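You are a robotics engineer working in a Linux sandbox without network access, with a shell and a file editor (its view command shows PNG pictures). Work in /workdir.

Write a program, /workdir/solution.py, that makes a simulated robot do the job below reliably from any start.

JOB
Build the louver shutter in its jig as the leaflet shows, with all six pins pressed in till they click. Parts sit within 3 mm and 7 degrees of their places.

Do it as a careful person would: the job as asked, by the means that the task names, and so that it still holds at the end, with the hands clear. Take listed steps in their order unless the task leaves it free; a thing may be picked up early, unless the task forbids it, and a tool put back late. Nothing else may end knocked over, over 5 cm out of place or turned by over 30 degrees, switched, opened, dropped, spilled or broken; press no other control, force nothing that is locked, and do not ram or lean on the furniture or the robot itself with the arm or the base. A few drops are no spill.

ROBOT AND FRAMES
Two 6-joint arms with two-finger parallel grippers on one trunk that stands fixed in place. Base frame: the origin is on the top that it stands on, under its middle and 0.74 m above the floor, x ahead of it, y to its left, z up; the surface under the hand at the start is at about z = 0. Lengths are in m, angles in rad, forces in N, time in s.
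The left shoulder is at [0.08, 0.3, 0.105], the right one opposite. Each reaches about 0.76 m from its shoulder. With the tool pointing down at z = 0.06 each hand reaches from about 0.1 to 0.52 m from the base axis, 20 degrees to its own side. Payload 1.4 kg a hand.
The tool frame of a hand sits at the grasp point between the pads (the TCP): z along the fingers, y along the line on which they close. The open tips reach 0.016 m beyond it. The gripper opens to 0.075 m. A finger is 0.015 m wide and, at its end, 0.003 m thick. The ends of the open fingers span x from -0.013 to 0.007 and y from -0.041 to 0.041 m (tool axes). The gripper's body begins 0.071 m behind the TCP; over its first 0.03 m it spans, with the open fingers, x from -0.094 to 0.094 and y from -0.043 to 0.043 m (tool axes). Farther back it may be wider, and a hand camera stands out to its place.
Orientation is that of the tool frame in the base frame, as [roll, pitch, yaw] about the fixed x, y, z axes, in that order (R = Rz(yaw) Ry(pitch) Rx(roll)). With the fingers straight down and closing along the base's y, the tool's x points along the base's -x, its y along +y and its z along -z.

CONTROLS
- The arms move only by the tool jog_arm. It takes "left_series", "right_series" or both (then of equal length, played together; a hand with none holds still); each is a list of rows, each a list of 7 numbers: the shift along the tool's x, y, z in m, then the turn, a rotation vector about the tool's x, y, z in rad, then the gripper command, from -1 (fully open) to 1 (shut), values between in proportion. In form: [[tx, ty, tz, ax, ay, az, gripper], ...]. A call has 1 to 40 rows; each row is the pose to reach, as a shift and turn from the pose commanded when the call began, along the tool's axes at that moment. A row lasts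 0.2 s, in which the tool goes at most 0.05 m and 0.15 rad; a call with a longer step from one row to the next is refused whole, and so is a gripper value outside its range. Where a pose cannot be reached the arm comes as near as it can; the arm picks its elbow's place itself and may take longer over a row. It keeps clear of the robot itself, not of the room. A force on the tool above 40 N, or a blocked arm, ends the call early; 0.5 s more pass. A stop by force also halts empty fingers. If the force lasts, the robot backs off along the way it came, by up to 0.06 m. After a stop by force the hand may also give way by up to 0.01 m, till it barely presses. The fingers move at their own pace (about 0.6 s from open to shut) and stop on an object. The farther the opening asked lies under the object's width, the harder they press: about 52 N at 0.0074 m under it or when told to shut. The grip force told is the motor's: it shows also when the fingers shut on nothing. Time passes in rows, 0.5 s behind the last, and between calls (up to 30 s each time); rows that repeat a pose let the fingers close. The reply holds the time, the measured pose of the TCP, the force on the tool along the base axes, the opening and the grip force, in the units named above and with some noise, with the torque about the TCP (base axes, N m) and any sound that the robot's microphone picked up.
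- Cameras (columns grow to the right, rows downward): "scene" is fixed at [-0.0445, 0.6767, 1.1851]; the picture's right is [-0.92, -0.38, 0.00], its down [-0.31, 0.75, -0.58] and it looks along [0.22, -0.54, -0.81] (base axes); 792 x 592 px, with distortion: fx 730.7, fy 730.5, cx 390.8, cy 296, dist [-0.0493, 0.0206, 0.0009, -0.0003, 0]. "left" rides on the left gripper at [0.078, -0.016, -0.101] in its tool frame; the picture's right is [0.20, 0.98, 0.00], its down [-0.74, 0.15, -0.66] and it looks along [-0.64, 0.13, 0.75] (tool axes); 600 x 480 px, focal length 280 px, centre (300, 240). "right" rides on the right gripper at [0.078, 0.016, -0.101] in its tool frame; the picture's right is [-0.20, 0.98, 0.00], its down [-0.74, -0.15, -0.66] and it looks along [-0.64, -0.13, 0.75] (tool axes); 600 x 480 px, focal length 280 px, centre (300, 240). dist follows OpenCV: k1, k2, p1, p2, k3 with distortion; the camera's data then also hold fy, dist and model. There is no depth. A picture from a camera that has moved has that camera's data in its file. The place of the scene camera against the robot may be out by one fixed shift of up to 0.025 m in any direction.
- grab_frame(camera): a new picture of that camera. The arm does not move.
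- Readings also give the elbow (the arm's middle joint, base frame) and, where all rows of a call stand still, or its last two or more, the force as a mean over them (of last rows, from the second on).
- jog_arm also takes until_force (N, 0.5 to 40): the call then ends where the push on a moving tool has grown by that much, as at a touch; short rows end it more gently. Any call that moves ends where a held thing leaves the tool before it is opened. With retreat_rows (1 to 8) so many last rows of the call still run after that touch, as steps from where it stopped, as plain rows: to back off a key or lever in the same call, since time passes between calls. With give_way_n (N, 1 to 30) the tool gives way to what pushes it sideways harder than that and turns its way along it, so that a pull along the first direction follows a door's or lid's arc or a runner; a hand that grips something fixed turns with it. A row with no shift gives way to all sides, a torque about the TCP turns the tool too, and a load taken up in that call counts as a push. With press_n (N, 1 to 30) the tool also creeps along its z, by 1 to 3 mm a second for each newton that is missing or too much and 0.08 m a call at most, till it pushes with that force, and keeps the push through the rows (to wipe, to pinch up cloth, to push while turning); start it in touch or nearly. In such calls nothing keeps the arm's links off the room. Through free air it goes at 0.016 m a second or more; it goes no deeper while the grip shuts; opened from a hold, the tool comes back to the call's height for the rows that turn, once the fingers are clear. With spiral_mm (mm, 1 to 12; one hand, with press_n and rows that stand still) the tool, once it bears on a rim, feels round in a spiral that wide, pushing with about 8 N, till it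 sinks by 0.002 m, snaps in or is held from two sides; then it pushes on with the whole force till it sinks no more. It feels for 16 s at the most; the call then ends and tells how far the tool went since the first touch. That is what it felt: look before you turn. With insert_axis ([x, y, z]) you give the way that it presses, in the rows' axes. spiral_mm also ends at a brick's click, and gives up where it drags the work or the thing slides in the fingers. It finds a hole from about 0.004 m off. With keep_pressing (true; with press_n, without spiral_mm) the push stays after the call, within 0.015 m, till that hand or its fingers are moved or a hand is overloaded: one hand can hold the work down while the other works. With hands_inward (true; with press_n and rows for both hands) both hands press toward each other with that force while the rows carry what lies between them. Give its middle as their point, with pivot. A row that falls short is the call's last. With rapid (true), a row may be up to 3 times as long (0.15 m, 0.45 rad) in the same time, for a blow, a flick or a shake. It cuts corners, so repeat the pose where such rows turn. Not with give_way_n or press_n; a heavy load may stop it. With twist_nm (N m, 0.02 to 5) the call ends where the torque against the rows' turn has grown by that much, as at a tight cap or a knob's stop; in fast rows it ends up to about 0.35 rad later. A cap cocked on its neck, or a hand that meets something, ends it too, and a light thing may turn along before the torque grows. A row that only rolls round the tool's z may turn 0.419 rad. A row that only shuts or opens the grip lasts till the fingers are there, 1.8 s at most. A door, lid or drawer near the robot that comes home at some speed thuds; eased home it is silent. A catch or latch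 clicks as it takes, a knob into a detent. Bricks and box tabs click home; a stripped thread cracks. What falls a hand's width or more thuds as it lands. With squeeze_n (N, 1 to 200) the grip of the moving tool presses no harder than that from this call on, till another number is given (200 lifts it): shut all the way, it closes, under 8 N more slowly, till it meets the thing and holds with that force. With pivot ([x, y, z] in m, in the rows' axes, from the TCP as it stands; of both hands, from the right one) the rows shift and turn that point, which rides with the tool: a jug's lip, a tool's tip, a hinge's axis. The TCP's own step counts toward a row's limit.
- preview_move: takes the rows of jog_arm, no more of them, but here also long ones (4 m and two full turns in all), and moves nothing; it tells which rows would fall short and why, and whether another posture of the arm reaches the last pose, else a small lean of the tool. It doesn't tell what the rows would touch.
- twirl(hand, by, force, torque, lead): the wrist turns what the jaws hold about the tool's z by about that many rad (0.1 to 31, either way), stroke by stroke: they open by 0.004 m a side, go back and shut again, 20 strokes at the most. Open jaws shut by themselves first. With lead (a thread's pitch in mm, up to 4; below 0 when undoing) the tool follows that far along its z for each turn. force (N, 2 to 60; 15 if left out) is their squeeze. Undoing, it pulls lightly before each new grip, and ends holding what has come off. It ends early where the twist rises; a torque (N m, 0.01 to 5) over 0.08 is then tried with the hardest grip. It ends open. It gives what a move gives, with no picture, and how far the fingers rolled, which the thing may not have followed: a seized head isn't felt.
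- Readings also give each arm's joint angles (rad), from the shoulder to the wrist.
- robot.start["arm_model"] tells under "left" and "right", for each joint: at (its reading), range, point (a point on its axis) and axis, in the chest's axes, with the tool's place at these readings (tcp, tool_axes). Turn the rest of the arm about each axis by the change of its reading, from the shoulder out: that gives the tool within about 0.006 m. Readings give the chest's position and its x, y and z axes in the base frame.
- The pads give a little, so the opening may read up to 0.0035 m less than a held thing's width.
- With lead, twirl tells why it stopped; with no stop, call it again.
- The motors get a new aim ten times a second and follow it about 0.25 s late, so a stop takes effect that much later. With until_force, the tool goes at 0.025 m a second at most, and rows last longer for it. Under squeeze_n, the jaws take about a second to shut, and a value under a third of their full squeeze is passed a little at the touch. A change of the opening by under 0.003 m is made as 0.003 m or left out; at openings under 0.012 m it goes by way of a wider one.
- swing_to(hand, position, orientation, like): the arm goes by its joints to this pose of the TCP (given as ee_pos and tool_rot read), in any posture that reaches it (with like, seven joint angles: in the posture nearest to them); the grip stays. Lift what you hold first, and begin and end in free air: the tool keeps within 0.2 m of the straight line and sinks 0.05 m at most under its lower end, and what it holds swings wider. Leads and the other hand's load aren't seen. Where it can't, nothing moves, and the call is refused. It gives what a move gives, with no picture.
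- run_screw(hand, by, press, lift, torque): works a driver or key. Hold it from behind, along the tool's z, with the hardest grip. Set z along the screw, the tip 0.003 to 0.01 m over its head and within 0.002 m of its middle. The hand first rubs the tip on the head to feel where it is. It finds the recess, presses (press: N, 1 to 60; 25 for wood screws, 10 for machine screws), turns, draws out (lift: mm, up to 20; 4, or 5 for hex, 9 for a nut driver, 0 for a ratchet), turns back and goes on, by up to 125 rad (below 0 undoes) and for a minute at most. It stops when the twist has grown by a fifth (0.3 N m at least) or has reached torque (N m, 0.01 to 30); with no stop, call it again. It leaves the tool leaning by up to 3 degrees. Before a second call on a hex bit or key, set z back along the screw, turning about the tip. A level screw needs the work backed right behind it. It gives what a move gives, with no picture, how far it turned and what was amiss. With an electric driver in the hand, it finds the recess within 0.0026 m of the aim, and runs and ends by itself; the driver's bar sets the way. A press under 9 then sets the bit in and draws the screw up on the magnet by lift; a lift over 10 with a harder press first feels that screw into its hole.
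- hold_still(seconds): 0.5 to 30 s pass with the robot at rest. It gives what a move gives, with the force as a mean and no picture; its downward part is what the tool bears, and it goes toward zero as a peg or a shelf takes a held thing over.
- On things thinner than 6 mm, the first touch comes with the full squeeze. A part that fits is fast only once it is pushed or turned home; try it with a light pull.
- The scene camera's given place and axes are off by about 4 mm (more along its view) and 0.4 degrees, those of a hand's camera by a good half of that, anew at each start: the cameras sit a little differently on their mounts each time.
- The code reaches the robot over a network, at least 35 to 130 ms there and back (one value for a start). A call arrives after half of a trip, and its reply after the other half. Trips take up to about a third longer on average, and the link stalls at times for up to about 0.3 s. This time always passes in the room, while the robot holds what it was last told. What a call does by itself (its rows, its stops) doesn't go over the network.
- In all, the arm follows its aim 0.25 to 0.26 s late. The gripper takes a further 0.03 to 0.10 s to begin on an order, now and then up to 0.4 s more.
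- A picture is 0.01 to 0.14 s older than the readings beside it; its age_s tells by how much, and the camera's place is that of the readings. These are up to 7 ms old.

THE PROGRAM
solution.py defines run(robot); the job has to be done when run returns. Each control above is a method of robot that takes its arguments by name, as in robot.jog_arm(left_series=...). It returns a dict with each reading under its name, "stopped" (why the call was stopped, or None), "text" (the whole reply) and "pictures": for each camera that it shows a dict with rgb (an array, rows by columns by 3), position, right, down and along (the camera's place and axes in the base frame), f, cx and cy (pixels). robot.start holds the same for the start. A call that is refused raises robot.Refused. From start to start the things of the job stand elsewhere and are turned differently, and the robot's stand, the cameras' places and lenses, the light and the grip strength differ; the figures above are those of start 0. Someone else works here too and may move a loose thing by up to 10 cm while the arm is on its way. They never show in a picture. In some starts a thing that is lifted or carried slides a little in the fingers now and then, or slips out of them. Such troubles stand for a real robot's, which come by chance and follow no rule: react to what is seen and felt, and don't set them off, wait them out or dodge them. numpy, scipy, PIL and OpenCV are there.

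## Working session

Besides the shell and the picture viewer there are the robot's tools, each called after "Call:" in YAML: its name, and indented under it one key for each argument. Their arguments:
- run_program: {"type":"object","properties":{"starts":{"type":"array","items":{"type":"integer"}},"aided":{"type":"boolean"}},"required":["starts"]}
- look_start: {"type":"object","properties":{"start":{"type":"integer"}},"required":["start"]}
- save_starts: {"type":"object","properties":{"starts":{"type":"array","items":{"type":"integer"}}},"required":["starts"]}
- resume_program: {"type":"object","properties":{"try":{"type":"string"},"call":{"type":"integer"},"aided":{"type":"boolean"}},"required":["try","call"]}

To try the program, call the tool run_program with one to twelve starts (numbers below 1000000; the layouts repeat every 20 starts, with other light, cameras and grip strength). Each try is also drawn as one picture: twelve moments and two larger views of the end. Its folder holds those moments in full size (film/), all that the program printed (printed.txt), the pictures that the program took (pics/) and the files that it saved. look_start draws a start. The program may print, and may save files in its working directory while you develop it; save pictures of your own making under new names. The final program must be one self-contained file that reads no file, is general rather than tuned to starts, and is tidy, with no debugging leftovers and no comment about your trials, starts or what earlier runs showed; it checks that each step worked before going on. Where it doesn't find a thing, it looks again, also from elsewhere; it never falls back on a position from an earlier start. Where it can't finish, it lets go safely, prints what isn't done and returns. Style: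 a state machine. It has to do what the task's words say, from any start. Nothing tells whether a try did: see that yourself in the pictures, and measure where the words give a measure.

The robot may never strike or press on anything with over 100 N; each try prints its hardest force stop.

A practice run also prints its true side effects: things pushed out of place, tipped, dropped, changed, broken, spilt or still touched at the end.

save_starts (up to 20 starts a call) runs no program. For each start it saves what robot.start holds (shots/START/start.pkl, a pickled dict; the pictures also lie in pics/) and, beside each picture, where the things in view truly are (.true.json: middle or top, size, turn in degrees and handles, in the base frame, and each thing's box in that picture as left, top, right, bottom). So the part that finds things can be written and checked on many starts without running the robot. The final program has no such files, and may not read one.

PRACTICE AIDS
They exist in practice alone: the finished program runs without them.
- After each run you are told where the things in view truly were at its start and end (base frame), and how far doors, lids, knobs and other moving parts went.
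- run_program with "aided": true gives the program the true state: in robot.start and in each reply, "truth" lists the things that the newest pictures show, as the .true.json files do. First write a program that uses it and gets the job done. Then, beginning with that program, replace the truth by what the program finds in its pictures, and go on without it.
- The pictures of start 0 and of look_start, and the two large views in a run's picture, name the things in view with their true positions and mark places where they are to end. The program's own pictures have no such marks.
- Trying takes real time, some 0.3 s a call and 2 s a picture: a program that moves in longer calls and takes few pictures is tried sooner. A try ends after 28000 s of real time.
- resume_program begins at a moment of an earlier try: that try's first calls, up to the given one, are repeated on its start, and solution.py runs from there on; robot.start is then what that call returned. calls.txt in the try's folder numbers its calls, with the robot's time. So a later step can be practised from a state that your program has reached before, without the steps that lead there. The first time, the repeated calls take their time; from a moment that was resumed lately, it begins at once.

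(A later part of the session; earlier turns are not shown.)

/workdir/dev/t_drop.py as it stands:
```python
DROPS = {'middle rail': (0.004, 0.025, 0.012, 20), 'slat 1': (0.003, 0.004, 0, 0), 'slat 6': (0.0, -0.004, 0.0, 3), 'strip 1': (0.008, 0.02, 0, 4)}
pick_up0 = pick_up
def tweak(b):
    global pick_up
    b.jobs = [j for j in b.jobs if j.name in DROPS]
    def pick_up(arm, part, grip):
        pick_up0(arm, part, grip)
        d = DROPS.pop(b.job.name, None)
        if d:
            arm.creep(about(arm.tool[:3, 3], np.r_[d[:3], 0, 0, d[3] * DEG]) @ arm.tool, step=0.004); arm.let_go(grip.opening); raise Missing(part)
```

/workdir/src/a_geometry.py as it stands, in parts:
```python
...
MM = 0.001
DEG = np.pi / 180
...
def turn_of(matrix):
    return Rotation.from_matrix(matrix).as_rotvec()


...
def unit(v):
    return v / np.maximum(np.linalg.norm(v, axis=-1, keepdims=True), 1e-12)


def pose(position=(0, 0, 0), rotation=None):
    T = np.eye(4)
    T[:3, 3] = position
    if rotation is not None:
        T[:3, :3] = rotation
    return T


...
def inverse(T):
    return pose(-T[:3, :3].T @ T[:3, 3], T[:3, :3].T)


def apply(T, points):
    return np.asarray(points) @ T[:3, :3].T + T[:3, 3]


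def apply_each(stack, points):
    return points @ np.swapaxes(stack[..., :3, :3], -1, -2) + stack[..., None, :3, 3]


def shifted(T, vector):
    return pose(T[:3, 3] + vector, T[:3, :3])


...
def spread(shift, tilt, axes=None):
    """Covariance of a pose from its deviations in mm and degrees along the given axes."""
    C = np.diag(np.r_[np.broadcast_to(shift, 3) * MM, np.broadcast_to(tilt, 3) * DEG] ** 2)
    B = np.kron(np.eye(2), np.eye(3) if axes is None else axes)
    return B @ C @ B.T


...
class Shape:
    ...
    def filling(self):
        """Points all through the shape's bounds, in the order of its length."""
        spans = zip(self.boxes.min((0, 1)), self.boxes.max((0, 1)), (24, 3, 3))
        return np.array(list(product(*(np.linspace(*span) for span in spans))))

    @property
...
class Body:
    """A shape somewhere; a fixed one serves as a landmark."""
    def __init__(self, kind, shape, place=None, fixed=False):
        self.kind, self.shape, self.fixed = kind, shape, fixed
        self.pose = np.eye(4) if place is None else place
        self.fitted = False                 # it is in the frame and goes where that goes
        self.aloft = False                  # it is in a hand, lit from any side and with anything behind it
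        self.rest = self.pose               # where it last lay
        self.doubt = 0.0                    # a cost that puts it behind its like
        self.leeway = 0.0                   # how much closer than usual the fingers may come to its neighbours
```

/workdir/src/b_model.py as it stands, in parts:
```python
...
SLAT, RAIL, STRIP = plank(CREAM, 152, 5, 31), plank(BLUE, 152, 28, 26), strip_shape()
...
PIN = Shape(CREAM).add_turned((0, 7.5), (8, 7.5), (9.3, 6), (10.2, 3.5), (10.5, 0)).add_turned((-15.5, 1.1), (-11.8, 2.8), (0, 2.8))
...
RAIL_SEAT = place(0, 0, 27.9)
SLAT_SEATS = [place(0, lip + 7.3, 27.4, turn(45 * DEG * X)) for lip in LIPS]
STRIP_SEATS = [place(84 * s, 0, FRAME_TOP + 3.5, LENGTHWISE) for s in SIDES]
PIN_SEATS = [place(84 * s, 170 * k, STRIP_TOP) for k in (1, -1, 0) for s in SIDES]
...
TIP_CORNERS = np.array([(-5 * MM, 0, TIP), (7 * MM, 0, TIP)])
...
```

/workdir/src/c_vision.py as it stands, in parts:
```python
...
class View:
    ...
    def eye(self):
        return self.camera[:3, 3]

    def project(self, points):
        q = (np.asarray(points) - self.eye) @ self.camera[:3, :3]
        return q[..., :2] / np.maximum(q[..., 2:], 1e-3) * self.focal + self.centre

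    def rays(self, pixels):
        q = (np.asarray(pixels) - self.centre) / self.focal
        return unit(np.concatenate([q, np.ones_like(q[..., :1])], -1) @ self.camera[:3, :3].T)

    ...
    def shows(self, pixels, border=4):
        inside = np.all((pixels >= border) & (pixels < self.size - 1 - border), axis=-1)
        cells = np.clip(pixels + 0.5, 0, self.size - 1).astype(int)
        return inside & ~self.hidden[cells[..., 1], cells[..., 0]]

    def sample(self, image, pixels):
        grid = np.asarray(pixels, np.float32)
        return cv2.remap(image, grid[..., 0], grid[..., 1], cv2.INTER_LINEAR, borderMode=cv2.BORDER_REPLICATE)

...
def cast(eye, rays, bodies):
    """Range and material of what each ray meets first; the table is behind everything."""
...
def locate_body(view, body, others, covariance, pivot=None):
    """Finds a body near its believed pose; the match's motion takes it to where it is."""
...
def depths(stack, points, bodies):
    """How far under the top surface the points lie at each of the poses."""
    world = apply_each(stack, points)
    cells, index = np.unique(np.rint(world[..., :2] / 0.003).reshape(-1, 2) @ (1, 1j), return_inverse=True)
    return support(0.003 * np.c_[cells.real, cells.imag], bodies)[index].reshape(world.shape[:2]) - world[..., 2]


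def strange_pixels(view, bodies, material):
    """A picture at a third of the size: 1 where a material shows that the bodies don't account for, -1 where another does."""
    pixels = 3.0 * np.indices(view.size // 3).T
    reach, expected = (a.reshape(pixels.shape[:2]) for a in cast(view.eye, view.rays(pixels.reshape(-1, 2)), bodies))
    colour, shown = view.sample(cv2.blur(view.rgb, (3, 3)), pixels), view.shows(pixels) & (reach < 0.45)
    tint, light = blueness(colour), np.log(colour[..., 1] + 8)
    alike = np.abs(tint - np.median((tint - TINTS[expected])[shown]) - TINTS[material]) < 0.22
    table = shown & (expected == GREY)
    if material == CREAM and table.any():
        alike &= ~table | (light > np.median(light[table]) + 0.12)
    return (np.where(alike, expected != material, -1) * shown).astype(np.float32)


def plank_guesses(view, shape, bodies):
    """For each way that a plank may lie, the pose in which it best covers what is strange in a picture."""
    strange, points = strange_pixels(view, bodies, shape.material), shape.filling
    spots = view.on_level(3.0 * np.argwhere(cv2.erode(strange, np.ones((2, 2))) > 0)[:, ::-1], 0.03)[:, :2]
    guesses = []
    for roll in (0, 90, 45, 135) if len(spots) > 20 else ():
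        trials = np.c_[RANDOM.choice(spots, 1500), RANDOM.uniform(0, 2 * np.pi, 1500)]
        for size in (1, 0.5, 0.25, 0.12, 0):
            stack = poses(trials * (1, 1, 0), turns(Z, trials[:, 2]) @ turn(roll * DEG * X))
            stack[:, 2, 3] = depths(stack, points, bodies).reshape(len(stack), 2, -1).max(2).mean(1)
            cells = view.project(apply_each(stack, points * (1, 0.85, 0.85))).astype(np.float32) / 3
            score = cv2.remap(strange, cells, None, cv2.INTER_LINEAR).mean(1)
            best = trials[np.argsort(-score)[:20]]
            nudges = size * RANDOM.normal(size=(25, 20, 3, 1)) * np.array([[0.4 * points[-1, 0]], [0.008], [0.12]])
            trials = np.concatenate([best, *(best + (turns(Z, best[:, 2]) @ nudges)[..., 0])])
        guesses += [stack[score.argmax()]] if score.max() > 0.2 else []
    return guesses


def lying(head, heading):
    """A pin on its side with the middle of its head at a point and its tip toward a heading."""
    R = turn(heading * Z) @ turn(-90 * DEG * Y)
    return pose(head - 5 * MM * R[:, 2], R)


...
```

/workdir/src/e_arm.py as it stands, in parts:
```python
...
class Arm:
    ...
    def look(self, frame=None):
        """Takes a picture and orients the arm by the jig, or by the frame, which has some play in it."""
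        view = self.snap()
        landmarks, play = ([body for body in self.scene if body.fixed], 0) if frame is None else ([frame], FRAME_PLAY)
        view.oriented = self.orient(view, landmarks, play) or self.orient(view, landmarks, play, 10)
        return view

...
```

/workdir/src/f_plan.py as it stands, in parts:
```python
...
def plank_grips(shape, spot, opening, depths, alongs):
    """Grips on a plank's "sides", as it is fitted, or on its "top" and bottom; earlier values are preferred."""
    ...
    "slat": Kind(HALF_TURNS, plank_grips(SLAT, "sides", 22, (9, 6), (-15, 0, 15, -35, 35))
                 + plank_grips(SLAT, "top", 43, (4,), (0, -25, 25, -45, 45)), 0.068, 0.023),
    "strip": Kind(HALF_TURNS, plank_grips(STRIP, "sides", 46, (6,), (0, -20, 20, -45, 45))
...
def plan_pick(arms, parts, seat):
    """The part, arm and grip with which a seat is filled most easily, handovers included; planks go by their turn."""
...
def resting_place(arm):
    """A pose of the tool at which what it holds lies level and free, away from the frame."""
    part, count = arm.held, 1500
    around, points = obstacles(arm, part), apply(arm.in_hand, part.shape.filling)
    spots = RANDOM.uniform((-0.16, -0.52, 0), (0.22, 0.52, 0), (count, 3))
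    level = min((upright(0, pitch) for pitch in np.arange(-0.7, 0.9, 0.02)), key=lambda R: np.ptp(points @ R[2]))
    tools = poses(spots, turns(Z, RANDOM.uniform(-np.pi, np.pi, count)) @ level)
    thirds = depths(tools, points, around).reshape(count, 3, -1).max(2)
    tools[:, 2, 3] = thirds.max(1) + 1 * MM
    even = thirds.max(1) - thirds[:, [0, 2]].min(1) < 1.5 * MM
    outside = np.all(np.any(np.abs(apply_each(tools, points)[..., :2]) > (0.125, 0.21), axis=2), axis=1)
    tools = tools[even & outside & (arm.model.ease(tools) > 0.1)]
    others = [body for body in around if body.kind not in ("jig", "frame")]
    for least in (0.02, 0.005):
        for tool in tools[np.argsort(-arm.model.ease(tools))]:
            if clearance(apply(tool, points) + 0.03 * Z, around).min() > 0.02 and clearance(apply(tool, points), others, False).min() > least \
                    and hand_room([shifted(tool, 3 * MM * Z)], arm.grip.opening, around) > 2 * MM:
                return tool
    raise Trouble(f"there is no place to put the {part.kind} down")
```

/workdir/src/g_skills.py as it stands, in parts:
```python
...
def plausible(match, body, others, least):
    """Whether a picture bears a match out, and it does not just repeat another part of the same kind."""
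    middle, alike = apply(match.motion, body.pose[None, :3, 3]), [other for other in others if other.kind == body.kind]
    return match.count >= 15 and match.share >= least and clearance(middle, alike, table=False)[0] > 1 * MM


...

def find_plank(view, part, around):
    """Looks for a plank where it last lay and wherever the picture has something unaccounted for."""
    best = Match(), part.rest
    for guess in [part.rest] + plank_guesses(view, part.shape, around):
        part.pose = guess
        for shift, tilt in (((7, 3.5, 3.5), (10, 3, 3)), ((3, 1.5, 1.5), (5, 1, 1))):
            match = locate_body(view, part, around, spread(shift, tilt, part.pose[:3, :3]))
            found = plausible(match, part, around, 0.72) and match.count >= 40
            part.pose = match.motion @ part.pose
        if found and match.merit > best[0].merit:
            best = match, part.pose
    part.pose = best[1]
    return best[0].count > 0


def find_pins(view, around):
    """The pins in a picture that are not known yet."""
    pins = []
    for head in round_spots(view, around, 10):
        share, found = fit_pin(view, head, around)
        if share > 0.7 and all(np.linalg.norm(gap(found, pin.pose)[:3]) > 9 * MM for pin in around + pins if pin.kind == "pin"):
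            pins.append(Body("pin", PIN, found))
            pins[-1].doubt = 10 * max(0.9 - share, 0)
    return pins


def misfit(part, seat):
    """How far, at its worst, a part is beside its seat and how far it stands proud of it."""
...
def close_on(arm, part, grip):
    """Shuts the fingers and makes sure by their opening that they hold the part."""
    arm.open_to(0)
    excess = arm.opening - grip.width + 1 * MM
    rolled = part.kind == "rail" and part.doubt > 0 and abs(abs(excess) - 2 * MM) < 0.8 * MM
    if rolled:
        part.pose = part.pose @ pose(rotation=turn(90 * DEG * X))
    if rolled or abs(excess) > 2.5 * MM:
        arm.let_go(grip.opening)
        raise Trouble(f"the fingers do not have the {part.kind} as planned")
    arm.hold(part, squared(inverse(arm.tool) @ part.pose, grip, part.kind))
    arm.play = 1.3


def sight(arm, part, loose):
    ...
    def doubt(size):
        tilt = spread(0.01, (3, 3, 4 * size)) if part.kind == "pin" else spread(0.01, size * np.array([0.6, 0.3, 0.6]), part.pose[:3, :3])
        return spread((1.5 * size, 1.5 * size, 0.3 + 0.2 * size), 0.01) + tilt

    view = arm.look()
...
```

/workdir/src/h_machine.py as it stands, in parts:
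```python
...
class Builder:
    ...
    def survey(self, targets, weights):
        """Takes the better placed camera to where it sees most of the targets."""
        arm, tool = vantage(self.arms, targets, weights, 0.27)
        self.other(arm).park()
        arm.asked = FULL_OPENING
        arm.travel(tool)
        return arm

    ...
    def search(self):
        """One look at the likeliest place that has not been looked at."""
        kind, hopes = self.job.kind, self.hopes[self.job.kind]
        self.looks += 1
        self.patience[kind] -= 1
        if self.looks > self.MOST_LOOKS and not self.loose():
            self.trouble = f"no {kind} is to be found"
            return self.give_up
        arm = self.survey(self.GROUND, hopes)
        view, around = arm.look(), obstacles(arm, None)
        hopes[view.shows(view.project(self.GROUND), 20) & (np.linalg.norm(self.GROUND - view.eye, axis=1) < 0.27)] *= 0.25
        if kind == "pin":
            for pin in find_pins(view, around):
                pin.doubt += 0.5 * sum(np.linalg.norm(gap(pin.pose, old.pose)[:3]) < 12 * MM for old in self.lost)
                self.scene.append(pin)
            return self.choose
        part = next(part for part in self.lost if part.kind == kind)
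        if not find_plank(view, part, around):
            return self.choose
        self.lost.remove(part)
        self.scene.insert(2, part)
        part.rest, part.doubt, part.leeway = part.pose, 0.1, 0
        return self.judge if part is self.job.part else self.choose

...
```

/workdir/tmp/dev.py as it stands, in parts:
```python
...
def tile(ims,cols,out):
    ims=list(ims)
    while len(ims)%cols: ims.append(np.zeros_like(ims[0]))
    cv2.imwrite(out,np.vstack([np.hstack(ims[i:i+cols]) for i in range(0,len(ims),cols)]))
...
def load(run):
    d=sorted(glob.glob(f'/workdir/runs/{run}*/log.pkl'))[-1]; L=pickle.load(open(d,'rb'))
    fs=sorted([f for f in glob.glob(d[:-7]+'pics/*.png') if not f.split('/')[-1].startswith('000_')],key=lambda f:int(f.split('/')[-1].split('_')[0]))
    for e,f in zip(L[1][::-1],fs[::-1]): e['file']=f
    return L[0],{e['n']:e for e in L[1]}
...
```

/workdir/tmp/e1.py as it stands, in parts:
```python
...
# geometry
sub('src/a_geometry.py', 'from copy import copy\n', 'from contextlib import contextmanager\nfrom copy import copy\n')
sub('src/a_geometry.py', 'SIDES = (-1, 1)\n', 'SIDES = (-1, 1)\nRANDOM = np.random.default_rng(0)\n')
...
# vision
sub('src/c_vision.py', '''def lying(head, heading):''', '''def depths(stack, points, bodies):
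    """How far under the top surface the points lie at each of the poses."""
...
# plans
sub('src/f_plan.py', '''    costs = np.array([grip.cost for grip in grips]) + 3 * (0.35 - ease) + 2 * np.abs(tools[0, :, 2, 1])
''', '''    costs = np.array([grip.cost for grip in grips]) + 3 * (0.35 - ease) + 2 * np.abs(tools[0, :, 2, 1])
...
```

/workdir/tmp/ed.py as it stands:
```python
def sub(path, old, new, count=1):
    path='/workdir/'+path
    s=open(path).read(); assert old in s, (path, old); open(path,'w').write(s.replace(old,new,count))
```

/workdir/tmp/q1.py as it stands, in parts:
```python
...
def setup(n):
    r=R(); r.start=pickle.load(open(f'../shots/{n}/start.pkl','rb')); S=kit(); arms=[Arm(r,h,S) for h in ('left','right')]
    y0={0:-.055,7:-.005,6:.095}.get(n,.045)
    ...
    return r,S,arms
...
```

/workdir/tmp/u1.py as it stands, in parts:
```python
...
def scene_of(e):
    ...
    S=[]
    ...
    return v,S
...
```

```bash
cd /workdir/tmp; export OMP_NUM_THREADS=1; cat > c2.py <<'E'
from u1 import *
# removes a resting plank from the scene and looks for it without knowing where it lies
LOG,V=load(sys.argv[1]); ims=[]
for n,e in list(V.items())[:12]:
    v,S=scene_of(e); S=[b for b in S if b.kind!='hand']
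    for kind in ('rail','slat','strip'):
        P=min([b for b in S if b.kind==kind],key=lambda b:np.linalg.norm(v.project(b.pose[:3,3])-v.centre))
        if v.shows(v.project(apply(P.pose,P.shape.filling))).mean()<0.6 or np.linalg.norm(P.pose[:3,3]-v.eye)>0.27: continue
        true=P.pose; P.rest=shifted(true,(0.5,0.5,0)); O=[b for b in S if b is not P]; t=time.time()
        ok=find_plank(v,P,O); print(n,kind,ok,np.array(misfit(P,true))/MM,'%.1fs'%(time.time()-t)); P.pose=true
E
python c2.py 020_start4; cat > q3.py <<'E'
from q1 import *
r,S,arms=setup(0)
S.append(Body('pin',PIN,lying(np.r_[.1,-.33,.0195],1)))
for kind,seat in (('rail',RAIL_SEAT),('slat',SLAT_SEATS[0]),('strip',STRIP_SEATS[0]),('pin',PIN_SEATS[0])):
    part,arm,grip=plan_pick(arms,[b for b in S if b.kind==kind],seat); arm.grip=grip; keep=part.pose; arm.held,arm.in_hand=part,inverse(grip.pose); t=time.time()
    try: T=resting_place(arm); print(kind,arm.side,((T@arm.in_hand)[:3,3]/MM).round(),turn_of((T@arm.in_hand)[:3,:3])/DEG,time.time()-t)
    except Trouble as e: print(e)
    arm.held=None
E
python q3.py
```

```text
12 slat True [6.948 6.632] 1.3s
17 slat False [500.   0.] 0.8s
25 slat False [500.   0.] 1.5s
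rail left [210. 492.  14.] [   0.       0.    -164.283] 0.18878960609436035
slat left [110. 519.  17.] [ 0.    -0.    31.869] 0.17854595184326172
strip right [  44. -501.    5.] [-0.    -0.    -7.729] 0.2035350799560547
there is no place to put the pin down
```

```bash
cd /workdir/tmp; export OMP_NUM_THREADS=1; cat > c2.py <<'E'
from u1 import *
# removes a resting plank from the scene and looks for it without knowing where it lies
LOG,V=load(sys.argv[1]); ims=[]
for n,e in list(V.items())[:12]:
    v,S=scene_of(e); S=[b for b in S if b.kind!='hand']
    for kind in ('rail','slat','strip'):
        P=max([b for b in S if b.kind==kind],key=lambda b:v.shows(v.project(apply(b.pose,b.shape.filling))).mean()-np.linalg.norm(b.pose[:3,3]-v.eye))
        vis=v.shows(v.project(apply(P.pose,P.shape.filling))).mean(); d=np.linalg.norm(P.pose[:3,3]-v.eye)
        if vis<0.5 or d>0.3: continue
        true=P.pose; P.rest=shifted(true,(0.5,0.5,0)); O=[b for b in S if b is not P]; t=time.time()
        G=plank_guesses(v,P.shape,O); ok=find_plank(v,P,O); print(n,kind,'%.2f %.2f'%(vis,d),ok,np.array(misfit(P,true))/MM,'%.1fs'%(time.time()-t),[(np.array(misfit(Body(kind,P.shape,g),true))/MM).round() for g in G])
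        if len(ims)<6 and (not ok or max(misfit(P,true))>0.004):
            st=cv2.resize(strange_pixels(v,O,P.shape.material),None,fx=3,fy=3,interpolation=0); im=v.rgb[:,:,::-1].astype(np.uint8).copy(); im[st>0]=im[st>0]//2+np.uint8((0,0,127))
            for g,c in zip(G,((0,255,0),(255,0,0),(0,255,255),(255,0,255))):
                cv2.polylines(im,[cv2.convexHull(v.project(apply(g,P.shape.filling)).astype(np.int32))],True,c,1)
            ims.append(im[::-1,::-1])
        P.pose=true
tile(ims,3,'a.png')
E
python c2.py 020_start4
```

```text
2 rail 0.75 0.28 True [3.052 0.61 ] 1.7s [array([ 4., -0.]), array([31., 28.]), array([19., 19.]), array([19., 19.])]
2 slat 0.65 0.25 True [10.575  9.31 ] 1.8s [array([15., 16.]), array([15., 16.])]
4 slat 0.51 0.22 True [ 6.41  11.924] 1.4s [array([ 0., 12.])]
6 strip 0.97 0.28 True [9.96  1.332] 3.2s [array([ 13., -12.]), array([22., 20.]), array([13., 11.]), array([15., 11.])]
8 strip 0.62 0.23 True [15.782  0.362] 3.0s [array([ 19., -12.]), array([44., 26.]), array([16., 11.]), array([21., 11.])]
15 slat 0.58 0.23 False [500.   0.] 1.7s [array([473., -12.]), array([485.,  -7.]), array([464.,  -8.]), array([744.,  -8.])]
17 slat 1.00 0.23 False [500.   0.] 1.6s []
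21 strip 0.83 0.26 True [12.162 -1.298] 3.4s [array([ 22., -12.]), array([38., 20.]), array([11., 11.]), array([17., 11.])]
25 slat 0.67 0.25 False [500.   0.] 2.8s [array([2197.,  -12.]), array([3668.,   -7.]), array([152519.,     -8.]), array([150083.,     -8.])]
```

View /workdir/tmp/a.png

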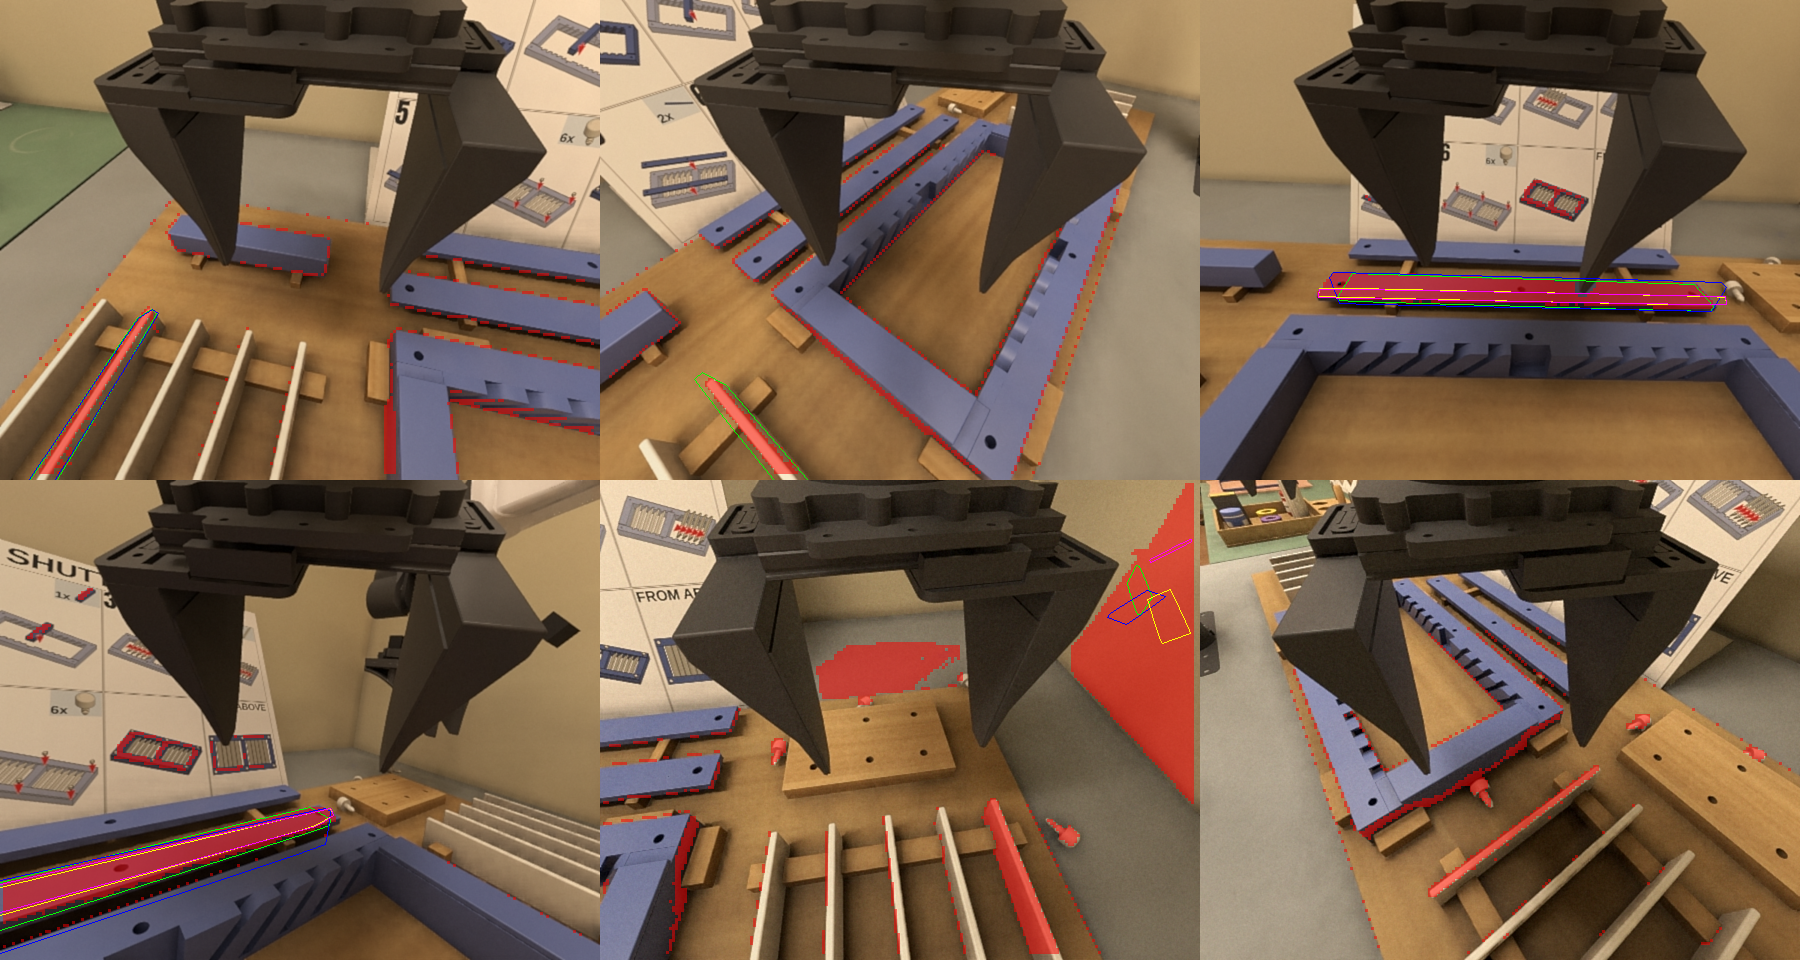

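```bash
cd /workdir/tmp; export OMP_NUM_THREADS=1; python - <<'E'
from ed import sub
sub('src/a_geometry.py','''        spans = zip(self.boxes.min((0, 1)), self.boxes.max((0, 1)), (24, 3, 3))
        return np.array(list(product(*(np.linspace(*span) for span in spans))))
''','''        low, high = self.boxes.min((0, 1)), self.boxes.max((0, 1))
        counts = 6 * int(1 + (high - low)[0] / 0.045), 3, 3
        return np.array(list(product(*map(np.linspace, low, high, counts))))
''')
sub('src/c_vision.py','''    reach, expected = (a.reshape(pixels.shape[:2]) for a in cast(view.eye, view.rays(pixels.reshape(-1, 2)), bodies))
    colour, shown = view.sample(cv2.blur(view.rgb, (3, 3)), pixels), view.shows(pixels) & (reach < 0.45)
''','''    rays = view.rays(pixels)
    reach, expected = (a.reshape(pixels.shape[:2]) for a in cast(view.eye, rays.reshape(-1, 3), bodies))
    shown = view.shows(pixels) & (reach < 0.36) & (view.eye[2] + reach * rays[..., 2] < 0.05)
    colour = view.sample(cv2.blur(view.rgb, (3, 3)), pixels)
''')
sub('src/c_vision.py','''            cells = view.project(apply_each(stack, points * (1, 0.85, 0.85))).astype(np.float32) / 3
            score = cv2.remap(strange, cells, None, cv2.INTER_LINEAR).mean(1)
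''','''            inside = apply_each(stack, points * (1, 0.85, 0.85))
            aside = 0.04 * np.cross(Z, stack[:, None, :3, 0])
            on, left, right = (cv2.remap(strange, view.project(inside + k * aside).astype(np.float32) / 3, None, cv2.INTER_LINEAR)
                               for k in (0, 1, -1))
            score = np.mean(np.maximum(on, -0.4) - np.maximum(np.maximum(left, right), 0), 1)
''')
sub('src/c_vision.py','score.max() > 0.2 else','score.max() > 0.08 else')
sub('src/g_skills.py','''        for shift, tilt in (((7, 3.5, 3.5), (10, 3, 3)), ((3, 1.5, 1.5), (5, 1, 1))):
            match = locate_body(view, part, around, spread(shift, tilt, part.pose[:3, :3]))
''','''        ray = np.r_[unit(guess[:3, 3] - view.eye), 0, 0, 0] * 4 * MM
        for shift, tilt in (((7, 3, 3), (10, 3, 3)), ((3, 1.5, 1.5), (5, 1, 1))):
            match = locate_body(view, part, around, spread(shift, tilt, part.pose[:3, :3]) + np.outer(ray, ray))
''')
sub('src/g_skills.py','''        return spread((1.5 * size, 1.5 * size, 0.3 + 0.2 * size), 0.01) + tilt
''','''        askew = spread(2, (5, 2, 1), part.pose[:3, :3]) if part.strayed else 0
        return spread((1.5 * size, 1.5 * size, 0.3 + 0.2 * size), 0.01) + tilt + askew
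''')
sub('src/g_skills.py','part.kind == "rail" and part.doubt > 0 and','part.kind == "rail" and part.strayed and')
sub('src/h_machine.py','part.rest, part.doubt, part.leeway = part.pose, 0.1, 0','part.rest, part.strayed, part.leeway = part.pose, True, 0')
sub('src/a_geometry.py','''        self.doubt = 0.0    ''','''        self.strayed = False                # it has left its holder and may lie askew
        self.doubt = 0.0    ''')
sub('src/f_plan.py','''    even = thirds.max(1) - thirds[:, [0, 2]].min(1) < 1.5 * MM
''','''    even = (thirds.max(1) - thirds[:, [0, 2]].min(1) < 1.5 * MM) | (part.kind == "pin")
''')
sub('src/f_plan.py','''    tools[:, 2, 3] = thirds.max(1) + 1 * MM
''','''    tools[:, 2, 3] = np.maximum(thirds.max(1), depths(tools, TIP_CORNERS, around).max(1)) + 1 * MM
''')
sub('src/f_plan.py','''    even = (thirds.max(1) - thirds[:, [0, 2]].min(1) < 1.5 * MM) | (part.kind == "pin")''','''    even = tools[:, 2, 3] - thirds[:, [0, 2]].min(1) < (12 if part.kind == "pin" else 3.5) * MM''')
E
python c2.py 020_start4; python q3.py
```

```text
2 rail 0.75 0.28 True [3.398 0.245] 2.4s [array([ 4., -0.]), array([29., 28.]), array([19., 19.]), array([19., 19.])]
2 slat 0.65 0.25 True [14.887  2.386] 2.2s [array([21., 17.]), array([15., 16.]), array([15., 16.])]
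4 slat 0.51 0.22 True [ 6.475 11.311] 2.2s [array([ 3., 12.]), array([35., 17.])]
6 strip 0.97 0.28 True [0.35  0.216] 6.2s [array([ 2., -0.]), array([34., 31.]), array([29., 22.]), array([29., 22.])]
8 strip 0.64 0.23 True [91.579 -0.95 ] 6.0s [array([71., -4.]), array([35., 31.]), array([75., 19.]), array([83., 19.])]
15 slat 0.58 0.23 True [ 6.065 11.599] 2.5s [array([ 8., 12.]), array([25., 17.]), array([17., 16.]), array([16., 16.])]
17 slat 1.00 0.23 True [3.579 4.055] 2.2s [array([ 2., 12.])]
21 strip 0.85 0.26 True [36.461  2.202] 6.1s [array([ 6., -0.]), array([40., 32.]), array([71., 19.]), array([71., 19.])]
25 slat 0.67 0.25 True [15.806 14.422] 2.4s [array([13., 12.]), array([20., 17.]), array([25.,  5.]), array([25.,  5.])]
rail left [210. 492.  14.] [   0.       0.    -164.283] 0.20077157020568848
slat left [110. 519.  17.] [ 0.    -0.    31.869] 0.18958163261413574
strip right [  44. -501.    5.] [-0.    -0.    -7.729] 0.3333585262298584
pin right [ -91. -448.   20.] [ 85.994 -57.129  85.525] 0.07090544700622559
```

```bash
cd /workdir/tmp; export OMP_NUM_THREADS=1; python - <<'E'
from ed import sub
s=open('/workdir/src/g_skills.py').read()
a=s.index('def find_plank('); b=s.index('def find_pins(')
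s=s[:a]+'''def find_plank(views, part, around):
    """Looks for a plank where it last lay and wherever the first of the views has something unaccounted for."""
    best = -np.inf, part.rest
    for guess in [part.rest] + plank_guesses(views[0], part.shape, around):
        ray = np.r_[unit(guess[:3, 3] - views[0].eye), 0, 0, 0] * 3 * MM
        part.pose, covariance = guess, spread((7, 3, 3), (10, 3, 3), guess[:3, :3]) + np.outer(ray, ray)
        matches = {}
        for view in views + views[::-1]:
            match = matches[view] = locate_body(view, part, around, covariance)
            covariance = np.linalg.inv(np.linalg.inv(covariance) + 0.3 * match.information) + spread(0.8, 0.4)
            found = plausible(match, part, around, 0.72) and match.count >= 40
            part.pose = match.motion @ part.pose
        merit = sum(max(match.merit, -30) for match in matches.values())
        if found and merit > best[0]:
            best = merit, part.pose
    part.pose = best[1]
    return best[0] > -np.inf


'''+s[b:]
open('/workdir/src/g_skills.py','w').write(s)
sub('src/h_machine.py','''        if not find_plank(view, part, around):
            return self.choose
        self.lost.remove(part)
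''','''        if not find_plank([view], part, around):
            return self.choose
        part.rest, points = part.pose, apply(part.pose, part.shape.filling)
        if not find_plank([self.survey(points, np.ones(len(points))).look(), view], part, around):
            return self.choose
        self.lost.remove(part)
''')
sub('src/f_plan.py','plank_grips(SLAT, "top", 43, (4,), (0, -25, 25, -45, 45))','plank_grips(SLAT, "top", 43, (8, 4.5), (0, -25, 25, -45, 45))')
sub('tmp/c2.py','find_plank(v,P,O)','find_plank([v],P,O)')
E
python c2.py 020_start4 | cut -c1-60; cd ..; ./build.sh dev/rec.py; cd tmp; timeout 280 python fake2.py 1 0.5 2>&1 | tail -20;  grep -A12 Traceback log.txt | head -40; grep -o "^[0-9]* [A-Z_]* t=" log.txt | cut -d' ' -f2 | sort | uniq -c; cd ..;  ./build.sh dev/rec.py dev/t_drop.py
```

```text
2 rail 0.75 0.28 True [3.694 0.511] 2.5s [array([ 4., -0.]),
2 slat 0.65 0.25 True [18.653  9.257] 2.2s [array([21., 17.]
4 slat 0.51 0.22 True [ 6.539 11.55 ] 2.1s [array([ 3., 12.]
6 strip 0.97 0.28 True [0.377 0.244] 5.8s [array([ 2., -0.])
8 strip 0.64 0.23 True [74.629 -0.624] 6.2s [array([71., -4.
15 slat 0.58 0.23 True [ 8.336 10.073] 2.3s [array([ 8., 12.
17 slat 1.00 0.23 True [3.206 7.537] 2.1s [array([ 2., 12.])
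21 strip 0.85 0.26 True [36.314  2.335] 6.0s [array([ 6., -0
25 slat 0.67 0.25 True [16.108 14.722] 2.3s [array([13., 12.
2129 solution.py
trouble: a strip is not where it was
trouble: the picture does not show both the frame and the strip in the hand
trouble: the picture does not show both the frame and the pin in the hand
trouble: the right camera does not show the pin in the other hand
trouble: the picture does not show both the frame and the pin in the hand
trouble: no hand gets at a pin
trouble: the left camera does not show the pin in the other hand
trouble: the left camera does not show the pin in the other hand
trouble: a pin is not where it was
trouble: a pin is not where it was
trouble: a pin is not where it was
trouble: a pin is not where it was
trouble: a pin is not where it was
trouble: no hand gets at a pin
trouble: no hand gets at a pin
trouble: no hand gets at a pin
trouble: the picture does not show both the frame and the pin in the hand
trouble: the picture does not show both the frame and the pin in the hand
the shutter is built
37.982377767562866
      1 CALIBRATE
     25 CHECK
     59 CHOOSE
     27 FETCH
      1 FIND_JIG
      1 FINISH
     31 FIT
     20 HAND_OVER
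     22 JUDGE
      6 PRESS
     26 RECOVER
     51 ROUTE
     27 SEARCH
2139 solution.py
```

Call:
run_program:
  starts: [2,5,8,6]

```text
start 2: the program ran to its end; ended at 452 s after 185 calls; force stops 0; side effects: none; picture: runs/021_start2/film.png
truly, at the start (base frame, m): louver slat middle [0.284, 0.295, 0.028], turned -90.0 degrees; louver slat middle [0.284, 0.335, 0.028], turned -90.0 degrees; louver slat middle [0.284, 0.375, 0.028], turned -90.0 degrees; louver slat middle [0.284, 0.415, 0.028], turned -90.0 degrees; louver slat middle [0.284, 0.455, 0.028], turned -90.0 degrees; louver slat middle [0.284, -0.205, 0.028], turned -90.0 degrees; louver slat middle [0.284, -0.245, 0.028], turned -90.0 degrees; louver slat middle [0.284, -0.285, 0.028], turned -90.0 degrees; louver slat middle [0.284, -0.325, 0.028], turned -90.0 degrees; louver slat middle [0.284, -0.365, 0.028], turned -90.0 degrees; middle rail middle [0.446, 0.365, 0.035], turned 0.0 degrees; cover strip middle [0.431, 0.045, 0.028], turned -90.0 degrees; cover strip middle [0.495, 0.045, 0.028], turned -90.0 degrees; strip pin middle [0.293, -0.169, 0.019], turned 152.0 degrees; strip pin middle [0.392, -0.279, 0.019], turned 155.0 degrees; strip pin middle [0.471, -0.361, 0.019], turned -99.0 degrees
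truly, at the end (base frame, m): louver slat middle [0.288, 0.281, 0.028], turned 91.0 degrees; louver slat middle [0.284, 0.182, 0.027], turned 90.0 degrees; louver slat middle [0.287, 0.372, 0.035], turned -87.0 degrees; louver slat middle [0.283, 0.012, 0.027], turned 90.0 degrees; louver slat middle [0.284, 0.455, 0.028], turned -90.0 degrees; louver slat middle [0.284, -0.205, 0.028], turned -90.0 degrees; louver slat middle [0.284, -0.245, 0.028], turned -90.0 degrees; louver slat middle [0.284, -0.285, 0.028], turned -90.0 degrees; louver slat middle [0.284, -0.325, 0.028], turned -90.0 degrees; louver slat middle [0.284, -0.365, 0.028], turned -90.0 degrees; middle rail middle [0.283, 0.045, 0.028], turned 90.0 degrees; cover strip middle [0.441, 0.062, 0.028], turned -86.0 degrees; cover strip middle [0.2, 0.043, 0.045], turned -90.0 degrees; strip pin middle [0.293, -0.169, 0.019], turned 152.0 degrees; strip pin middle [0.392, -0.279, 0.019], turned 155.0 degrees; strip pin middle [0.471, -0.361, 0.019], turned -99.0 degrees
trouble: a rail is not where it was
trouble: a slat is not where it was
trouble: a slat is not where it was
trouble: a strip is not where it was
the shutter is built

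start 5: the program ran to its end; ended at 441 s after 183 calls; force stops 0; side effects: none; picture: runs/021_start5/film.png
truly, at the start (base frame, m): louver slat middle [0.284, 0.295, 0.028], turned -90.0 degrees; louver slat middle [0.284, 0.335, 0.028], turned -90.0 degrees; louver slat middle [0.284, 0.375, 0.028], turned -90.0 degrees; louver slat middle [0.284, 0.415, 0.028], turned -90.0 degrees; louver slat middle [0.284, 0.455, 0.028], turned -90.0 degrees; louver slat middle [0.284, -0.205, 0.028], turned -90.0 degrees; louver slat middle [0.284, -0.245, 0.028], turned -90.0 degrees; louver slat middle [0.284, -0.285, 0.028], turned -90.0 degrees; louver slat middle [0.284, -0.325, 0.028], turned -90.0 degrees; louver slat middle [0.284, -0.365, 0.028], turned -90.0 degrees; middle rail middle [0.446, 0.365, 0.035], turned 0.0 degrees; cover strip middle [0.431, 0.045, 0.028], turned -90.0 degrees; cover strip middle [0.495, 0.045, 0.028], turned -90.0 degrees; strip pin middle [0.388, -0.393, 0.02], turned 94.0 degrees; strip pin middle [0.311, -0.423, 0.007], turned -93.0 degrees; strip pin middle [0.504, -0.26, 0.019], turned -88.0 degrees
truly, at the end (base frame, m): louver slat middle [0.29, 0.3, 0.041], turned -90.0 degrees; louver slat middle [0.283, 0.182, 0.027], turned -90.0 degrees; louver slat middle [0.286, 0.372, 0.035], turned -87.0 degrees; louver slat middle [0.284, 0.011, 0.027], turned 90.0 degrees; louver slat middle [0.284, 0.455, 0.028], turned -90.0 degrees; louver slat middle [0.284, -0.205, 0.028], turned -90.0 degrees; louver slat middle [0.284, -0.245, 0.028], turned -90.0 degrees; louver slat middle [0.284, -0.285, 0.028], turned -90.0 degrees; louver slat middle [0.284, -0.325, 0.028], turned -90.0 degrees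; louver slat middle [0.284, -0.365, 0.028], turned -90.0 degrees; middle rail middle [0.283, 0.045, 0.028], turned 90.0 degrees; cover strip middle [0.44, 0.065, 0.028], turned -86.0 degrees; cover strip middle [0.2, 0.043, 0.045], turned -90.0 degrees; strip pin middle [0.388, -0.393, 0.02], turned 94.0 degrees; strip pin middle [0.311, -0.423, 0.007], turned -93.0 degrees; strip pin middle [0.504, -0.26, 0.019], turned -88.0 degrees
trouble: a rail is not where it was
trouble: a slat is not where it was
trouble: a slat is not where it was
trouble: a strip is not where it was
the shutter is built

start 8: the program ran to its end; ended at 433 s after 181 calls; force stops 0; side effects: none; picture: runs/021_start8/film.png
truly, at the start (base frame, m): louver slat middle [0.284, 0.195, 0.028], turned -90.0 degrees; louver slat middle [0.284, 0.235, 0.028], turned -90.0 degrees; louver slat middle [0.284, 0.275, 0.028], turned -90.0 degrees; louver slat middle [0.284, 0.315, 0.028], turned -90.0 degrees; louver slat middle [0.284, 0.355, 0.028], turned -90.0 degrees; louver slat middle [0.284, -0.305, 0.028], turned -90.0 degrees; louver slat middle [0.284, -0.345, 0.028], turned -90.0 degrees; louver slat middle [0.284, -0.385, 0.028], turned -90.0 degrees; louver slat middle [0.284, -0.425, 0.028], turned -90.0 degrees; louver slat middle [0.284, -0.465, 0.028], turned -90.0 degrees; middle rail middle [0.446, 0.265, 0.035], turned 0.0 degrees; cover strip middle [0.431, -0.055, 0.028], turned -90.0 degrees; cover strip middle [0.495, -0.055, 0.028], turned -90.0 degrees; strip pin middle [0.408, -0.519, 0.007], turned -93.0 degrees; strip pin middle [0.401, -0.466, 0.02], turned -17.0 degrees; strip pin middle [0.436, -0.266, 0.02], turned 26.0 degrees
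truly, at the end (base frame, m): louver slat middle [0.289, 0.199, 0.041], turned -90.0 degrees; louver slat middle [0.284, 0.082, 0.027], turned 90.0 degrees; louver slat middle [0.289, 0.273, 0.035], turned -87.0 degrees; louver slat middle [0.284, -0.089, 0.027], turned 90.0 degrees; louver slat middle [0.284, 0.355, 0.028], turned -90.0 degrees; louver slat middle [0.284, -0.305, 0.028], turned -90.0 degrees; louver slat middle [0.284, -0.345, 0.028], turned -90.0 degrees; louver slat middle [0.284, -0.385, 0.028], turned -90.0 degrees; louver slat middle [0.284, -0.425, 0.028], turned -90.0 degrees; louver slat middle [0.284, -0.465, 0.028], turned -90.0 degrees; middle rail middle [0.284, -0.055, 0.028], turned -90.0 degrees; cover strip middle [0.439, -0.033, 0.028], turned -86.0 degrees; cover strip middle [0.2, -0.055, 0.045], turned -90.0 degrees; strip pin middle [0.408, -0.519, 0.007], turned -93.0 degrees; strip pin middle [0.401, -0.464, 0.02], turned 73.0 degrees; strip pin middle [0.435, -0.264, 0.02], turned 112.0 degrees
trouble: a rail is not where it was
trouble: a slat is not where it was
trouble: a slat is not where it was
trouble: a strip is not where it was
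the shutter is built

start 6: the program ran to its end; ended at 477 s after 191 calls; force stops 0; side effects: none; picture: runs/021_start6/film.png
truly, at the start (base frame, m): louver slat middle [0.284, 0.345, 0.028], turned -90.0 degrees; louver slat middle [0.284, 0.385, 0.028], turned -90.0 degrees; louver slat middle [0.284, 0.425, 0.028], turned -90.0 degrees; louver slat middle [0.284, 0.465, 0.028], turned -90.0 degrees; louver slat middle [0.284, 0.505, 0.028], turned -90.0 degrees; louver slat middle [0.284, -0.155, 0.028], turned -90.0 degrees; louver slat middle [0.284, -0.195, 0.028], turned -90.0 degrees; louver slat middle [0.284, -0.235, 0.028], turned -90.0 degrees; louver slat middle [0.284, -0.275, 0.028], turned -90.0 degrees; louver slat middle [0.284, -0.315, 0.028], turned -90.0 degrees; middle rail middle [0.446, 0.415, 0.035], turned 0.0 degrees; cover strip middle [0.431, 0.095, 0.028], turned -90.0 degrees; cover strip middle [0.495, 0.095, 0.028], turned -90.0 degrees; strip pin middle [0.421, -0.395, 0.007], turned 153.0 degrees; strip pin middle [0.511, -0.316, 0.019], turned 173.0 degrees; strip pin middle [0.358, -0.349, 0.019], turned 154.0 degrees
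truly, at the end (base frame, m): louver slat middle [0.288, 0.331, 0.028], turned 91.0 degrees; louver slat middle [0.283, 0.232, 0.027], turned -90.0 degrees; louver slat middle [0.286, 0.422, 0.035], turned -87.0 degrees; louver slat middle [0.284, 0.061, 0.027], turned 90.0 degrees; louver slat middle [0.284, 0.505, 0.028], turned -90.0 degrees; louver slat middle [0.284, -0.155, 0.028], turned -90.0 degrees; louver slat middle [0.284, -0.195, 0.028], turned -90.0 degrees; louver slat middle [0.284, -0.235, 0.028], turned -90.0 degrees; louver slat middle [0.284, -0.275, 0.028], turned -90.0 degrees; louver slat middle [0.284, -0.315, 0.028], turned -90.0 degrees; middle rail middle [0.284, 0.095, 0.028], turned -90.0 degrees; cover strip middle [0.438, 0.115, 0.028], turned -86.0 degrees; cover strip middle [0.2, 0.097, 0.045], turned -90.0 degrees; strip pin middle [0.421, -0.395, 0.007], turned 153.0 degrees; strip pin middle [0.511, -0.316, 0.019], turned 173.0 degrees; strip pin middle [0.358, -0.349, 0.019], turned 154.0 degrees
trouble: a rail is not where it was
trouble: a slat is not where it was
trouble: a slat is not where it was
trouble: a strip is not where it was
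the shutter is built
```

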